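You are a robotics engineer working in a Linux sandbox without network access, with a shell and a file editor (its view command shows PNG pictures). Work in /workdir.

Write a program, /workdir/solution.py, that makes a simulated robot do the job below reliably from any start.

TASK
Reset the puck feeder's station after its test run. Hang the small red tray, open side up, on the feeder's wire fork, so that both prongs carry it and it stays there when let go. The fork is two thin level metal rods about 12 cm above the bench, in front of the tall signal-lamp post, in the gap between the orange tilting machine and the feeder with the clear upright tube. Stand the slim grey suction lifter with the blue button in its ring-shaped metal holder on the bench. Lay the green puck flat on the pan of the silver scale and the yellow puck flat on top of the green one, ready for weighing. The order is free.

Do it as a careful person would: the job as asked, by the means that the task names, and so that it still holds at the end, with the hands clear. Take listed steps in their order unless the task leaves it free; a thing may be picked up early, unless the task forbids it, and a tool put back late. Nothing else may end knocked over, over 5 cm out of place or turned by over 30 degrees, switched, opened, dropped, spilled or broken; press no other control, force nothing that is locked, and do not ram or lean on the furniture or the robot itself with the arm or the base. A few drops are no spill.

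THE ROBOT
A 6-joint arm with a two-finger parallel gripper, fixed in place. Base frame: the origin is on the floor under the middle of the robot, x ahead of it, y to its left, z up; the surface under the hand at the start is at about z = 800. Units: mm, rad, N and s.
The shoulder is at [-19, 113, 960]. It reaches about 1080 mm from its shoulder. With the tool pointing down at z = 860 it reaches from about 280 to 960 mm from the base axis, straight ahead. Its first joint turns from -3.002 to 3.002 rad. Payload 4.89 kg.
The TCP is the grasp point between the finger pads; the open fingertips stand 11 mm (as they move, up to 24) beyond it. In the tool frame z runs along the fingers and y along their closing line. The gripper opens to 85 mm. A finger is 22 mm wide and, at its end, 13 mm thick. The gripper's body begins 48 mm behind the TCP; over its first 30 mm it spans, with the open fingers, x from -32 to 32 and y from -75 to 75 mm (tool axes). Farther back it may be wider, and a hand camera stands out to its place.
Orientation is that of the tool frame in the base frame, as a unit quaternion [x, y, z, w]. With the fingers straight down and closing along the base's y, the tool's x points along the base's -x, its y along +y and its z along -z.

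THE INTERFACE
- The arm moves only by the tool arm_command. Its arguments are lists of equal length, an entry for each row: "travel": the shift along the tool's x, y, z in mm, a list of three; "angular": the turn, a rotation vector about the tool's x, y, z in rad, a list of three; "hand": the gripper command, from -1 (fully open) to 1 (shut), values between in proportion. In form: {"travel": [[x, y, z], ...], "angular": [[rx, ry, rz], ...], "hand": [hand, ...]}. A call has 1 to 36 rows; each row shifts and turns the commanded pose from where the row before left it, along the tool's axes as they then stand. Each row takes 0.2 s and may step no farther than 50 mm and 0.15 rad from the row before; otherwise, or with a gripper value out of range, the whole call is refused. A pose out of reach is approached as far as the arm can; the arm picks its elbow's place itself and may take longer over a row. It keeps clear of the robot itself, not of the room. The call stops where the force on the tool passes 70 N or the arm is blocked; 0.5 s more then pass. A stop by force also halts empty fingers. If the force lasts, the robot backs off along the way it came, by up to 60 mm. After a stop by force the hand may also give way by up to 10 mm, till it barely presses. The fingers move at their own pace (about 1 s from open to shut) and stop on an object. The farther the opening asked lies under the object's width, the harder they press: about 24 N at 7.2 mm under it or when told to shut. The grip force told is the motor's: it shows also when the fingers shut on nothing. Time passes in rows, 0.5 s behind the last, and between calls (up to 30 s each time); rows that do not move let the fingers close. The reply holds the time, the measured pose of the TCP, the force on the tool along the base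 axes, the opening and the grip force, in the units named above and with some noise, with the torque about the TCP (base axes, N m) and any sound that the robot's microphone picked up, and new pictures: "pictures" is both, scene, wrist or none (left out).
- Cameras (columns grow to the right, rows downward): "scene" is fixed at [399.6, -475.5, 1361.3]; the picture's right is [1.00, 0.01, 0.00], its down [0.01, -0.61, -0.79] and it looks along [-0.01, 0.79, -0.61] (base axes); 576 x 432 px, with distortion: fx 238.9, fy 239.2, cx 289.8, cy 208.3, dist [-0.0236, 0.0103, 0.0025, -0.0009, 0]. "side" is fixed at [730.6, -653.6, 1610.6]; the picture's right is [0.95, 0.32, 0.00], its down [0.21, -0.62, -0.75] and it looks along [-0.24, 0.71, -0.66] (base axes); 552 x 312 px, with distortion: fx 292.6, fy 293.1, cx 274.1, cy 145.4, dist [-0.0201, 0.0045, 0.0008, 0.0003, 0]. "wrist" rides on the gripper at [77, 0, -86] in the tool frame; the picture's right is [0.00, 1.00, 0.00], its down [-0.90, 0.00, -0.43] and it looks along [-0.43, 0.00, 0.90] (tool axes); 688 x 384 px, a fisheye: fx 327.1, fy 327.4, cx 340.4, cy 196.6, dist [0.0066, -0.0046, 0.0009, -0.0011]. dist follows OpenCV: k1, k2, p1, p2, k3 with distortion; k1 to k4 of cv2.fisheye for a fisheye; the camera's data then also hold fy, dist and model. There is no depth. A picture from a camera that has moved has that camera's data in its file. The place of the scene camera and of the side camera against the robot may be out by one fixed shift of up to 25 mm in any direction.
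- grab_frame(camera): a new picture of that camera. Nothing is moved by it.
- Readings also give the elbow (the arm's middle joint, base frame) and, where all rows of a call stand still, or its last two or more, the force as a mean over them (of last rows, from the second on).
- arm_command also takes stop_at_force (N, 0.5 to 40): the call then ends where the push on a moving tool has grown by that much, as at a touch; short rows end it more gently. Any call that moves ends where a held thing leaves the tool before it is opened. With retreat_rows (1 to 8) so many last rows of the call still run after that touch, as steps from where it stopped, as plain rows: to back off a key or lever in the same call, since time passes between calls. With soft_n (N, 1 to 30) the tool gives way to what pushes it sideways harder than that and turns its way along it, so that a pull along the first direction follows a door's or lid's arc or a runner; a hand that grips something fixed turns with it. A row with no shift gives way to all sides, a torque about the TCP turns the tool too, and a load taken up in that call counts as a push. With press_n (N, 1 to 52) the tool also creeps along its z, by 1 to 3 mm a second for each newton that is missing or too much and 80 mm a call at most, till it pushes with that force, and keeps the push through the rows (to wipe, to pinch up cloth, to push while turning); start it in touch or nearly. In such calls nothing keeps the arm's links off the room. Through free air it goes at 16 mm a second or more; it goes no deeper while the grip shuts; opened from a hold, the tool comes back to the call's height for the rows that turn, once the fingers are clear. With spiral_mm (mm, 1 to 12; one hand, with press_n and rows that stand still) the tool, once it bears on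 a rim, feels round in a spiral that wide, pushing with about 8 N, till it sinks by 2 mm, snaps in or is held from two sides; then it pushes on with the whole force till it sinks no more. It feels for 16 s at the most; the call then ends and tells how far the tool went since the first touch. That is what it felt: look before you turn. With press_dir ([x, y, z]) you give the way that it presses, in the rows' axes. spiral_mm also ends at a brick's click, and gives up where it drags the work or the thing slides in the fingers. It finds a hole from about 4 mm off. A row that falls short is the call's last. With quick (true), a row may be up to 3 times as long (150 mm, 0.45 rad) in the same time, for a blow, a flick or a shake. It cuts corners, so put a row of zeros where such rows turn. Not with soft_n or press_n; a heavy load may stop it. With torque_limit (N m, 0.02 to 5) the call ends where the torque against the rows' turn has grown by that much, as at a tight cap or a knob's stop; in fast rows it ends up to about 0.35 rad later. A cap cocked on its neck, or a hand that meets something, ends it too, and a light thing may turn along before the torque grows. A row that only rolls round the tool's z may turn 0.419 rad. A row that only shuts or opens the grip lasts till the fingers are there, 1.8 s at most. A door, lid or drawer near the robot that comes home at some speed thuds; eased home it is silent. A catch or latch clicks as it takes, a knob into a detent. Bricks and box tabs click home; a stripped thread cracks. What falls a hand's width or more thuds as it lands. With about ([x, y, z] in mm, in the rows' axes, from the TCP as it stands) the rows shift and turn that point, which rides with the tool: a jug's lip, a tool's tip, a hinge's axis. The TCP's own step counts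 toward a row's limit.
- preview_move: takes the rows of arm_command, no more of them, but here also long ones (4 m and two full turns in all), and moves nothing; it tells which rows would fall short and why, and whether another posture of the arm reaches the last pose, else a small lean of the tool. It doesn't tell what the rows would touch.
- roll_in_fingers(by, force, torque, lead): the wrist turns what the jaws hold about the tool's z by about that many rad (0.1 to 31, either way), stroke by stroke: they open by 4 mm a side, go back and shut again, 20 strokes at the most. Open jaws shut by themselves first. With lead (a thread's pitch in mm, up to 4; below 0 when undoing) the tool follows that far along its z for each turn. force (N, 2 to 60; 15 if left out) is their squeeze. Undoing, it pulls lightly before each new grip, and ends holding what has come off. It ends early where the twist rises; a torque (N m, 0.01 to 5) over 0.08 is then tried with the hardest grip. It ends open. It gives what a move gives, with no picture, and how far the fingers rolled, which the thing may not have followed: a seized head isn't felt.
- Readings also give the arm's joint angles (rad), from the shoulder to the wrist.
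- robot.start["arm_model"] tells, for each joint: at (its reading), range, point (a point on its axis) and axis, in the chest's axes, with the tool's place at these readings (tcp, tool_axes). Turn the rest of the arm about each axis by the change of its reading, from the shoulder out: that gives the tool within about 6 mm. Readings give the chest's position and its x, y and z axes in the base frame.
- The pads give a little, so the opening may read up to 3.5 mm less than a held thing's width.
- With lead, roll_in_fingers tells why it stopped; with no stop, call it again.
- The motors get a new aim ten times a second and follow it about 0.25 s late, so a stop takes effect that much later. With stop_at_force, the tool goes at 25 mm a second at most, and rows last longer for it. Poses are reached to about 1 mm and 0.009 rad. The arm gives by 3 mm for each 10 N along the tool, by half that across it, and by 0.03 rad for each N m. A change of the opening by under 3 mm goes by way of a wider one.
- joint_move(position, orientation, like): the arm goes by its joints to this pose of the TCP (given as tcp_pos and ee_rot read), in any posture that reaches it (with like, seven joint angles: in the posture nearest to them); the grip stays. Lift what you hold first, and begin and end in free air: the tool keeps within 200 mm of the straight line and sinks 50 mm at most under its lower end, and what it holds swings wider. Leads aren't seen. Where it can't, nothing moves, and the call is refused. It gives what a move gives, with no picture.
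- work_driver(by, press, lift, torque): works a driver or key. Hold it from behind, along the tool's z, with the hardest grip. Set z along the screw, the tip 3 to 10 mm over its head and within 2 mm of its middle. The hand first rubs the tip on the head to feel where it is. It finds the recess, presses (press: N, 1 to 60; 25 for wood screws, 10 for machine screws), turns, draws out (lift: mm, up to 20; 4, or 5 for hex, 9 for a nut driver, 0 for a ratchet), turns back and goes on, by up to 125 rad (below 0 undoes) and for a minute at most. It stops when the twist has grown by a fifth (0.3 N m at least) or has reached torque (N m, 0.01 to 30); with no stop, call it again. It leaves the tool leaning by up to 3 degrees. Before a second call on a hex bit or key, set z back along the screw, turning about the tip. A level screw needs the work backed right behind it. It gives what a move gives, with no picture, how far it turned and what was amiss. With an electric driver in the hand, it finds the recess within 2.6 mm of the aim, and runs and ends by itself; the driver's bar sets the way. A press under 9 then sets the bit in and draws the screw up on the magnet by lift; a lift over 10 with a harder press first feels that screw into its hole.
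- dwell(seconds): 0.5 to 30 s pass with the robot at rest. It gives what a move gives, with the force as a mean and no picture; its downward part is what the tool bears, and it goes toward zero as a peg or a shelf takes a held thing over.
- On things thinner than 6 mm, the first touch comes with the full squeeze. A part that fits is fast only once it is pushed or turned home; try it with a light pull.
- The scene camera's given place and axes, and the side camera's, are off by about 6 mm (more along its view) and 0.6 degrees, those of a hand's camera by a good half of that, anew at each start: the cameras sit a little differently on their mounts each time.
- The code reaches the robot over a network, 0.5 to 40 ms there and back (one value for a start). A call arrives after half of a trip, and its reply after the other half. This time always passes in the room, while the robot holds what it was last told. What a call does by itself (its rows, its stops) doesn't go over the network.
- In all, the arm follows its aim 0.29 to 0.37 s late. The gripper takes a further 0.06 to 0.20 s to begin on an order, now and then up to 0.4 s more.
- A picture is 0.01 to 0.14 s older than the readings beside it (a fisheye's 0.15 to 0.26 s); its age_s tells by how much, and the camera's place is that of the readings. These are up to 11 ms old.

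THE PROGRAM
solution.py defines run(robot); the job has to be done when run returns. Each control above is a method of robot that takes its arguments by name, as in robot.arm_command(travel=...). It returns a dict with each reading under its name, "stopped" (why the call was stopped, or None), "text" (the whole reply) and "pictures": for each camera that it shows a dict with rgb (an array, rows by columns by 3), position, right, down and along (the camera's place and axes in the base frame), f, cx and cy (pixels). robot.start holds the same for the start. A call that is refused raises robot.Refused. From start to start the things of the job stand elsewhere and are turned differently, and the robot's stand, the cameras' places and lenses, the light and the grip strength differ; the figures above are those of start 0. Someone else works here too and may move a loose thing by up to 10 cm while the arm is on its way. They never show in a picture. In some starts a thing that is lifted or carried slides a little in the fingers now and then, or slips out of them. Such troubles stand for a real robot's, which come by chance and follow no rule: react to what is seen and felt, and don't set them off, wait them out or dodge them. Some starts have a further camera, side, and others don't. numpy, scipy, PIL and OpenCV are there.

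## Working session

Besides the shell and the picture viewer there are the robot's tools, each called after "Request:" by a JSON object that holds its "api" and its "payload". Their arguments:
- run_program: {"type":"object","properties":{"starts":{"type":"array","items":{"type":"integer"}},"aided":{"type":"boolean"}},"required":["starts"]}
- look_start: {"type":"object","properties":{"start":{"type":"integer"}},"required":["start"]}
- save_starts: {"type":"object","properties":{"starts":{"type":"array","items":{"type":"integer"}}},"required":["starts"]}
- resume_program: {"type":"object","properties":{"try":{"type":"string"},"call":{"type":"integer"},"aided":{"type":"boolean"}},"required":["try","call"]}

Start 0 reads:
clock: 0.0
tcp_pos: [354.4, 368.4, 1220.8]
ee_rot: [0.0, 1.0, 0.0, 0.0]
wrist_force: [-0.3, 0.3, 0.4]
moment: [-0.01, -0.01, -0.01]
width: 85.2
finger_force: 0.1
joint angles: [0.609, -0.075, 0.0, 1.442, 1.368, 1.571, 0.607]
elbow: [31.9, -13.4, 1383.3]
chest position: [-0.1, -0.0, 960.1]
chest axes: [[1.0, 0.0, 0.0], [0.0, 1.0, 0.0], [0.0, 0.0, 1.0]]
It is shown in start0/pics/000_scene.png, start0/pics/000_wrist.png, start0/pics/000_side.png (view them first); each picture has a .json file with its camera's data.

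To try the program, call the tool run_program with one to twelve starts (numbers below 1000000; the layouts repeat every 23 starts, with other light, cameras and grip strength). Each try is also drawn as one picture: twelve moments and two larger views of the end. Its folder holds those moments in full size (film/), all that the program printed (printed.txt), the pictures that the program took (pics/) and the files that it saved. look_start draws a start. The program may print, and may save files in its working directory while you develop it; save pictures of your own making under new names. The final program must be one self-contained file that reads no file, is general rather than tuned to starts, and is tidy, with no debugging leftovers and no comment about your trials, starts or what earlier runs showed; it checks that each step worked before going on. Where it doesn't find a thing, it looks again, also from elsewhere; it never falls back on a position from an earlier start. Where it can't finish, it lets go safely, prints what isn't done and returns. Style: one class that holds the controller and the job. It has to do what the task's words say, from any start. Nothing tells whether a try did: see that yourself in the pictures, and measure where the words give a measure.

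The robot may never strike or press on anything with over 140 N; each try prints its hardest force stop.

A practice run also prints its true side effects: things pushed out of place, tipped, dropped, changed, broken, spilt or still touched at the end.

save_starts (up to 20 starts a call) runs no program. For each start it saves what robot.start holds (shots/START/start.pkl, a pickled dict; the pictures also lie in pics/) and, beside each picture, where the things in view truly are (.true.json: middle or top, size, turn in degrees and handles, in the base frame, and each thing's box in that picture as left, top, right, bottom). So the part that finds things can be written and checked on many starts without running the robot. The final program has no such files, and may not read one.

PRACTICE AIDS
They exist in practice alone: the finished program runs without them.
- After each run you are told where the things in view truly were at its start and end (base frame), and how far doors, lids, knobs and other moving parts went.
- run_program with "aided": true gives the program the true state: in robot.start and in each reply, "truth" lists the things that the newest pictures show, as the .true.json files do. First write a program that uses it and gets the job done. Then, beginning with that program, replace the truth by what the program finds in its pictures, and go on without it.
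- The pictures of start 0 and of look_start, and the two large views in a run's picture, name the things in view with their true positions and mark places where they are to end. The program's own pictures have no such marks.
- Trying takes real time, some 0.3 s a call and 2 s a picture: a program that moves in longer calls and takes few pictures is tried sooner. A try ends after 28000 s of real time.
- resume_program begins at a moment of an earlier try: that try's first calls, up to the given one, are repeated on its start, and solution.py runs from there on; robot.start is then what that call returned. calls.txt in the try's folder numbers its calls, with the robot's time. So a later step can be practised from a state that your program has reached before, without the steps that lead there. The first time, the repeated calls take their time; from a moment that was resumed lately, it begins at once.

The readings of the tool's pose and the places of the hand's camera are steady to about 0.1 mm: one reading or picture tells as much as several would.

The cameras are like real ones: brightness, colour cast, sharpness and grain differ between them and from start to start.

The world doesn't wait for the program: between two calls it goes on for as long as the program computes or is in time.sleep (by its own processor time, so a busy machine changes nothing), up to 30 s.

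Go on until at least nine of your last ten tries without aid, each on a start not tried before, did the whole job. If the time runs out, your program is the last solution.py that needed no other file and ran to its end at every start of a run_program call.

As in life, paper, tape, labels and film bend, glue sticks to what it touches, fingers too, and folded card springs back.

```bash
cd /workdir; ls -laR . | head -50; cat start0/pics/*.json; nproc; free -g; python3 -c "import cv2, scipy, numpy; print(cv2.__version__, scipy.__version__, numpy.__version__)"; pip list 2>/dev/null | head -80
```

```text
.:
total 16
drwxr-xr-x  4 agent agent 4096 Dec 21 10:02 .
drwxr-xr-x 22 root  root  4096 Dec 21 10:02 ..
drwxr-xr-x  2 agent agent 4096 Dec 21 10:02 pics
drwxr-xr-x  3 agent agent 4096 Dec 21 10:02 start0

./pics:
total 8
drwxr-xr-x 2 agent agent 4096 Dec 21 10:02 .
drwxr-xr-x 4 agent agent 4096 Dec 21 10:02 ..

./start0:
total 12
drwxr-xr-x 3 agent agent 4096 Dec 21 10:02 .
drwxr-xr-x 4 agent agent 4096 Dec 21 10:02 ..
drwxr-xr-x 2 agent agent 4096 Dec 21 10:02 pics

./start0/pics:
total 1052
drwxr-xr-x 2 agent agent   4096 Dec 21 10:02 .
drwxr-xr-x 3 agent agent   4096 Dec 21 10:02 ..
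-rw-r--r-- 1 agent agent    275 Jan  1  1970 000_scene.json
-rw-r--r-- 1 agent agent 389431 Jan  1  1970 000_scene.png
-rw-r--r-- 1 agent agent    273 Jan  1  1970 000_side.json
-rw-r--r-- 1 agent agent 287082 Jan  1  1970 000_side.png
-rw-r--r-- 1 agent agent    271 Jan  1  1970 000_wrist.json
-rw-r--r-- 1 agent agent 369560 Jan  1  1970 000_wrist.png
{"position": [399.6, -475.5, 1361.3], "right": [0.9999, 0.0138, 0.0], "down": [0.0084, -0.6077, -0.7941], "along": [-0.0109, 0.7941, -0.6078], "f": 238.9, "cx": 289.8, "cy": 208.3, "fy": 239.2, "dist": [-0.0236, 0.0103, 0.0025, -0.0009, 0], "model": "radial", "age_s": 0.089}{"position": [730.6, -653.6, 1610.6], "right": [0.9475, 0.3197, 0.0], "down": [0.2101, -0.6227, -0.7537], "along": [-0.241, 0.7141, -0.6572], "f": 292.6, "cx": 274.1, "cy": 145.4, "fy": 293.1, "dist": [-0.0201, 0.0045, 0.0008, 0.0003, 0], "model": "radial", "age_s": 0.097}{"position": [277.2, 368.0, 1307.0], "right": [0.0001, 1.0, -0.0009], "down": [0.9022, 0.0003, 0.4312], "along": [0.4312, -0.0008, -0.9022], "f": 327.1, "cx": 340.4, "cy": 196.6, "fy": 327.4, "dist": [0.0066, -0.0046, 0.0009, -0.0011], "model": "fisheye", "age_s": 0.244}2
               total        used        free      shared  buff/cache   available
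Mem:               3           0           3           0           0           3
Swap:              0           0           0
4.12.0 1.16.1 2.3.5
```

View /workdir/start0/pics/000_scene.png

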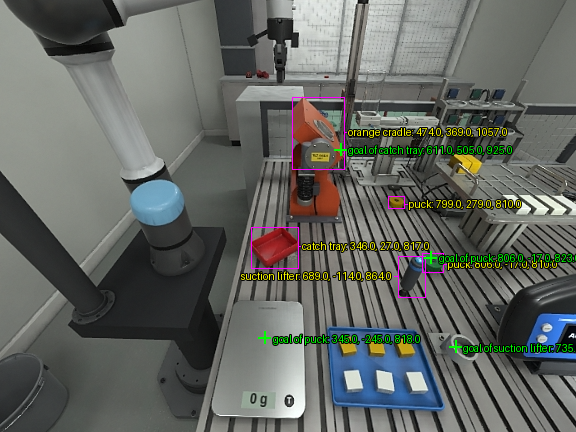

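View /workdir/start0/pics/000_wrist.png

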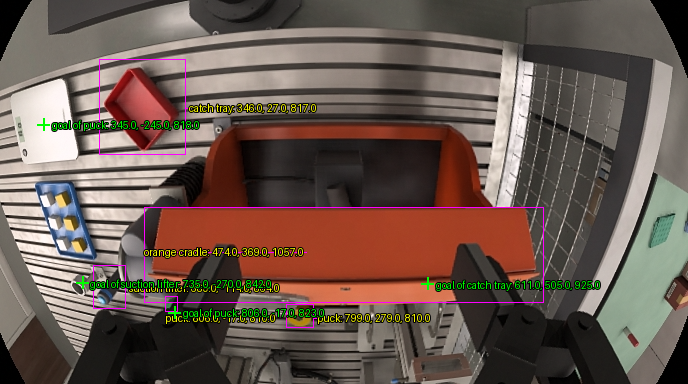

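View /workdir/start0/pics/000_side.png

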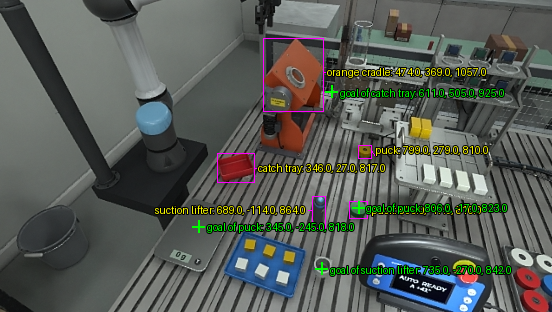

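Request:
{"api": "save_starts", "payload": {"starts": [0,1,2,3,4,5,6,7,8,9,10,11,12,13,14,15,16,17,18,19]}}

```text
shots/0: start.pkl, pics/000_scene.true.json, pics/000_wrist.true.json, pics/000_side.true.json
shots/1: start.pkl, pics/000_scene.true.json, pics/000_wrist.true.json, pics/000_side.true.json
shots/2: start.pkl, pics/000_scene.true.json, pics/000_wrist.true.json, pics/000_side.true.json
shots/3: start.pkl, pics/000_scene.true.json, pics/000_wrist.true.json, pics/000_side.true.json
shots/4: start.pkl, pics/000_scene.true.json, pics/000_wrist.true.json, pics/000_side.true.json
shots/5: start.pkl, pics/000_scene.true.json, pics/000_wrist.true.json, pics/000_side.true.json
shots/6: start.pkl, pics/000_scene.true.json, pics/000_wrist.true.json, pics/000_side.true.json
shots/7: start.pkl, pics/000_scene.true.json, pics/000_wrist.true.json, pics/000_side.true.json
shots/8: start.pkl, pics/000_scene.true.json, pics/000_wrist.true.json, pics/000_side.true.json
shots/9: start.pkl, pics/000_scene.true.json, pics/000_wrist.true.json, pics/000_side.true.json
shots/10: start.pkl, pics/000_scene.true.json, pics/000_wrist.true.json, pics/000_side.true.json
shots/11: start.pkl, pics/000_scene.true.json, pics/000_wrist.true.json, pics/000_side.true.json
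shots/12: start.pkl, pics/000_scene.true.json, pics/000_wrist.true.json, pics/000_side.true.json
shots/13: start.pkl, pics/000_scene.true.json, pics/000_wrist.true.json, pics/000_side.true.json
shots/14: start.pkl, pics/000_scene.true.json, pics/000_wrist.true.json, pics/000_side.true.json
shots/15: start.pkl, pics/000_scene.true.json, pics/000_wrist.true.json, pics/000_side.true.json
shots/16: start.pkl, pics/000_scene.true.json, pics/000_wrist.true.json, pics/000_side.true.json
shots/17: start.pkl, pics/000_scene.true.json, pics/000_wrist.true.json, pics/000_side.true.json
shots/18: start.pkl, pics/000_scene.true.json, pics/000_wrist.true.json, pics/000_side.true.json
shots/19: start.pkl, pics/000_scene.true.json, pics/000_wrist.true.json, pics/000_side.true.json
```

Request:
{"api": "look_start", "payload": {"start": 1}}

```text
clock: 0.0
tcp_pos: [529.5, 105.1, 1232.7]
ee_rot: [0.0, 1.0, 0.0, 0.0]
wrist_force: [-0.4, 0.5, -0.4]
moment: [0.02, 0.03, 0.01]
width: 85.3
finger_force: 0.0
joint angles: [-0.063, -0.045, 0.0, 1.384, 1.339, 1.571, -0.063]
elbow: [39.7, 6.8, 1383.1]
chest position: [0.0, 0.0, 960.1]
chest axes: [[1.0, 0.0, 0.0], [0.0, 1.0, 0.0], [0.0, 0.0, 1.0]]
pictures: runs/002_start1/pics/000_scene.png, runs/002_start1/pics/000_wrist.png, runs/002_start1/pics/000_side.png
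```

Request:
{"api": "save_starts", "payload": {"starts": [20,21,22,23,24,25,26,27,28,29,30,31,32,33,34,35,36,37,38,39]}}

```text
shots/20: start.pkl, pics/000_scene.true.json, pics/000_wrist.true.json, pics/000_side.true.json
shots/21: start.pkl, pics/000_scene.true.json, pics/000_wrist.true.json, pics/000_side.true.json
shots/22: start.pkl, pics/000_scene.true.json, pics/000_wrist.true.json, pics/000_side.true.json
shots/23: start.pkl, pics/000_scene.true.json, pics/000_wrist.true.json, pics/000_side.true.json
shots/24: start.pkl, pics/000_scene.true.json, pics/000_wrist.true.json, pics/000_side.true.json
shots/25: start.pkl, pics/000_scene.true.json, pics/000_wrist.true.json, pics/000_side.true.json
shots/26: start.pkl, pics/000_scene.true.json, pics/000_wrist.true.json, pics/000_side.true.json
shots/27: start.pkl, pics/000_scene.true.json, pics/000_wrist.true.json, pics/000_side.true.json
shots/28: start.pkl, pics/000_scene.true.json, pics/000_wrist.true.json, pics/000_side.true.json
shots/29: start.pkl, pics/000_scene.true.json, pics/000_wrist.true.json, pics/000_side.true.json
shots/30: start.pkl, pics/000_scene.true.json, pics/000_wrist.true.json, pics/000_side.true.json
shots/31: start.pkl, pics/000_scene.true.json, pics/000_wrist.true.json, pics/000_side.true.json
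shots/32: start.pkl, pics/000_scene.true.json, pics/000_wrist.true.json, pics/000_side.true.json
shots/33: start.pkl, pics/000_scene.true.json, pics/000_wrist.true.json, pics/000_side.true.json
shots/34: start.pkl, pics/000_scene.true.json, pics/000_wrist.true.json, pics/000_side.true.json
shots/35: start.pkl, pics/000_scene.true.json, pics/000_wrist.true.json, pics/000_side.true.json
shots/36: start.pkl, pics/000_scene.true.json, pics/000_wrist.true.json, pics/000_side.true.json
shots/37: start.pkl, pics/000_scene.true.json, pics/000_wrist.true.json, pics/000_side.true.json
shots/38: start.pkl, pics/000_scene.true.json, pics/000_wrist.true.json, pics/000_side.true.json
shots/39: start.pkl, pics/000_scene.true.json, pics/000_wrist.true.json, pics/000_side.true.json
```

```bash
cd /workdir; ls shots/0 shots/0/pics; for f in shots/0/pics/*.true.json; do echo $f; cat $f; echo; done; python3 -c "
import pickle
d=pickle.load(open('shots/0/start.pkl','rb'))
for k,v in d.items():
    if k=='pictures':
        for c,p in v.items(): print(c,{a:(b if a!='rgb' else b.shape) for a,b in p.items()})
    else: print(k,':',v)
"
```

```text
shots/0:
pics
start.pkl

shots/0/pics:
000_scene.json
000_scene.png
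000_scene.true.json
000_side.json
000_side.png
000_side.true.json
000_wrist.json
000_wrist.png
000_wrist.true.json
shots/0/pics/000_scene.true.json
{"time_s": 0.0, "things": [{"name": "catch tray", "centre": [346.0, 27.0, 817.0], "size": [90.0, 120.0, 35.0], "yaw": -52.0, "tilt": 0, "foot_top_z": [800.0, 835.0], "box": [251, 227, 298, 268]}, {"name": "tray fork under the feeder outlet", "top": [611.0, 505.0, 925.0], "size": [92.0, 124.0], "yaw": 0.0}, {"name": "suction lifter", "centre": [689.0, -114.0, 864.0], "size": [31.0, 31.0, 129.0], "yaw": 88.0, "tilt": 0, "foot_top_z": [800.0, 929.0], "box": [398, 256, 425, 297]}, {"name": "lifter holder", "top": [735.0, -270.0, 842.0], "size": [36.0, 36.0], "yaw": 0.0}, {"name": "puck", "centre": [806.0, -17.0, 810.0], "size": [54.0, 54.0, 20.0], "yaw": 162.0, "tilt": 0, "foot_top_z": [800.0, 820.0], "box": [422, 253, 443, 272]}, {"name": "bench scale pan", "top": [345.0, -245.0, 818.0], "size": [146.0, 140.0], "yaw": 0.0}, {"name": "puck", "centre": [799.0, 279.0, 810.0], "size": [54.0, 54.0, 20.0], "yaw": 55.0, "tilt": 0, "foot_top_z": [800.0, 820.0], "box": [388, 196, 404, 208]}, {"name": "orange cradle", "centre": [474.0, 369.0, 1057.0], "moves": "turns", "axis": [0.0, 1.0, 0.0], "pivot": [474.0, 525.0, 1057.0], "now": 41.0, "shut_open": [-45.0, 45.0], "box": [292, 97, 344, 169]}]}
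shots/0/pics/000_side.true.json
{"time_s": 0.0, "things": [{"name": "catch tray", "centre": [346.0, 27.0, 817.0], "size": [90.0, 120.0, 35.0], "yaw": -52.0, "tilt": 0, "foot_top_z": [800.0, 835.0], "box": [217, 153, 254, 182]}, {"name": "tray fork under the feeder outlet", "top": [611.0, 505.0, 925.0], "size": [92.0, 124.0], "yaw": 0.0}, {"name": "suction lifter", "centre": [689.0, -114.0, 864.0], "size": [31.0, 31.0, 129.0], "yaw": 88.0, "tilt": 0, "foot_top_z": [800.0, 929.0], "box": [312, 196, 325, 228]}, {"name": "lifter holder", "top": [735.0, -270.0, 842.0], "size": [36.0, 36.0], "yaw": 0.0}, {"name": "puck", "centre": [806.0, -17.0, 810.0], "size": [54.0, 54.0, 20.0], "yaw": 162.0, "tilt": 0, "foot_top_z": [800.0, 820.0], "box": [349, 201, 367, 218]}, {"name": "bench scale pan", "top": [345.0, -245.0, 818.0], "size": [146.0, 140.0], "yaw": 0.0}, {"name": "puck", "centre": [799.0, 279.0, 810.0], "size": [54.0, 54.0, 20.0], "yaw": 55.0, "tilt": 0, "foot_top_z": [800.0, 820.0], "box": [358, 145, 371, 158]}, {"name": "orange cradle", "centre": [474.0, 369.0, 1057.0], "moves": "turns", "axis": [0.0, 1.0, 0.0], "pivot": [474.0, 525.0, 1057.0], "now": 41.0, "shut_open": [-45.0, 45.0], "box": [263, 38, 323, 111]}]}
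shots/0/pics/000_wrist.true.json
{"time_s": 0.0, "things": [{"name": "catch tray", "centre": [346.0, 27.0, 817.0], "size": [90.0, 120.0, 35.0], "yaw": -52.0, "tilt": 0, "foot_top_z": [800.0, 835.0], "box": [99, 59, 185, 154]}, {"name": "tray fork under the feeder outlet", "top": [611.0, 505.0, 925.0], "size": [92.0, 124.0], "yaw": 0.0}, {"name": "suction lifter", "centre": [689.0, -114.0, 864.0], "size": [31.0, 31.0, 129.0], "yaw": 88.0, "tilt": 0, "foot_top_z": [800.0, 929.0], "box": [93, 265, 125, 308]}, {"name": "lifter holder", "top": [735.0, -270.0, 842.0], "size": [36.0, 36.0], "yaw": 0.0}, {"name": "puck", "centre": [806.0, -17.0, 810.0], "size": [54.0, 54.0, 20.0], "yaw": 162.0, "tilt": 0, "foot_top_z": [800.0, 820.0], "box": [165, 296, 177, 311]}, {"name": "bench scale pan", "top": [345.0, -245.0, 818.0], "size": [146.0, 140.0], "yaw": 0.0}, {"name": "puck", "centre": [799.0, 279.0, 810.0], "size": [54.0, 54.0, 20.0], "yaw": 55.0, "tilt": 0, "foot_top_z": [800.0, 820.0], "box": [286, 304, 313, 327]}, {"name": "orange cradle", "centre": [474.0, 369.0, 1057.0], "moves": "turns", "axis": [0.0, 1.0, 0.0], "pivot": [474.0, 525.0, 1057.0], "now": 41.0, "shut_open": [-45.0, 45.0], "box": [144, 207, 543, 302]}]}
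stopped : None
text : clock: 0.0
tcp_pos: [354.4, 368.4, 1220.8]
ee_rot: [0.0, 1.0, 0.0, 0.0]
wrist_force: [-0.3, 0.3, 0.4]
moment: [-0.01, -0.01, -0.01]
width: 85.2
finger_force: 0.1
joint angles: [0.609, -0.075, 0.0, 1.442, 1.368, 1.571, 0.607]
elbow: [31.9, -13.4, 1383.3]
chest position: [-0.1, -0.0, 960.1]
chest axes: [[1.0, 0.0, 0.0], [0.0, 1.0, 0.0], [0.0, 0.0, 1.0]]
clock : 0.0
tcp_pos : [354.4, 368.4, 1220.8]
ee_rot : [0.0, 1.0, 0.0, 0.0]
wrist_force : [-0.3, 0.3, 0.4]
moment : [-0.01, -0.01, -0.01]
width : 85.2
finger_force : 0.1
joint angles : [0.609, -0.075, 0.0, 1.442, 1.368, 1.571, 0.607]
elbow : [31.9, -13.4, 1383.3]
chest position : [-0.1, -0.0, 960.1]
chest axes : [[1.0, 0.0, 0.0], [0.0, 1.0, 0.0], [0.0, 0.0, 1.0]]
scene {'position': array([ 399.6, -475.5, 1361.3]), 'right': array([0.9999, 0.0138, 0.    ]), 'down': array([ 0.0084, -0.6077, -0.7941]), 'along': array([-0.0109,  0.7941, -0.6078]), 'f': 238.9, 'cx': 289.8, 'cy': 208.3, 'fy': 239.2, 'dist': array([-0.0236,  0.0103,  0.0025, -0.0009,  0.    ]), 'model': 'radial', 'age_s': 0.089, 'rgb': (432, 576, 3)}
wrist {'position': array([ 277.2,  368. , 1307. ]), 'right': array([ 1.e-04,  1.e+00, -9.e-04]), 'down': array([9.022e-01, 3.000e-04, 4.312e-01]), 'along': array([ 4.312e-01, -8.000e-04, -9.022e-01]), 'f': 327.1, 'cx': 340.4, 'cy': 196.6, 'fy': 327.4, 'dist': array([ 0.0066, -0.0046,  0.0009, -0.0011]), 'model': 'fisheye', 'age_s': 0.244, 'rgb': (384, 688, 3)}
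side {'position': array([ 730.6, -653.6, 1610.6]), 'right': array([0.9475, 0.3197, 0.    ]), 'down': array([ 0.2101, -0.6227, -0.7537]), 'along': array([-0.241 ,  0.7141, -0.6572]), 'f': 292.6, 'cx': 274.1, 'cy': 145.4, 'fy': 293.1, 'dist': array([-0.0201,  0.0045,  0.0008,  0.0003,  0.    ]), 'model': 'radial', 'age_s': 0.097, 'rgb': (312, 552, 3)}
arm_model : {'at': [0.60825, -0.0747, 0.0, 1.44217, 1.36764, 1.57045, 0.60825], 'range': [[-2.96706, 2.96706], [-1.65806, 1.95477], [0.0, 0.0], [0.03491, 2.86234], [-1.15192, 4.76475], [-2.96706, 2.96706], [-3.05433, 3.05433]], 'point': [[60.0, 0.0, 0.0], [-18.9, 113.3, 0.0], [-18.9, 113.3, 0.0], [30.0, -12.4, 423.8], [345.0, 207.0, 503.0], [272.5, 311.2, 503.0], [354.5, 368.4, 403.0]], 'axis': [[0.0, 0.0, 1.0], [-0.5714, 0.8206, 0.0], [0.0, 0.0, 0.0], [-0.5714, 0.8206, 0.0], [0.5714, -0.8206, 0.0], [-0.8206, -0.5714, -0.0001], [-0.0001, 0.0003, -1.0]], 'slides': [False, False, False, False, False, False, False], 'tcp': [354.5, 368.4, 260.9], 'tool_axes': [[-1.0, 0.0, 0.0001], [0.0, 1.0, 0.0003], [-0.0001, 0.0003, -1.0]]}
```

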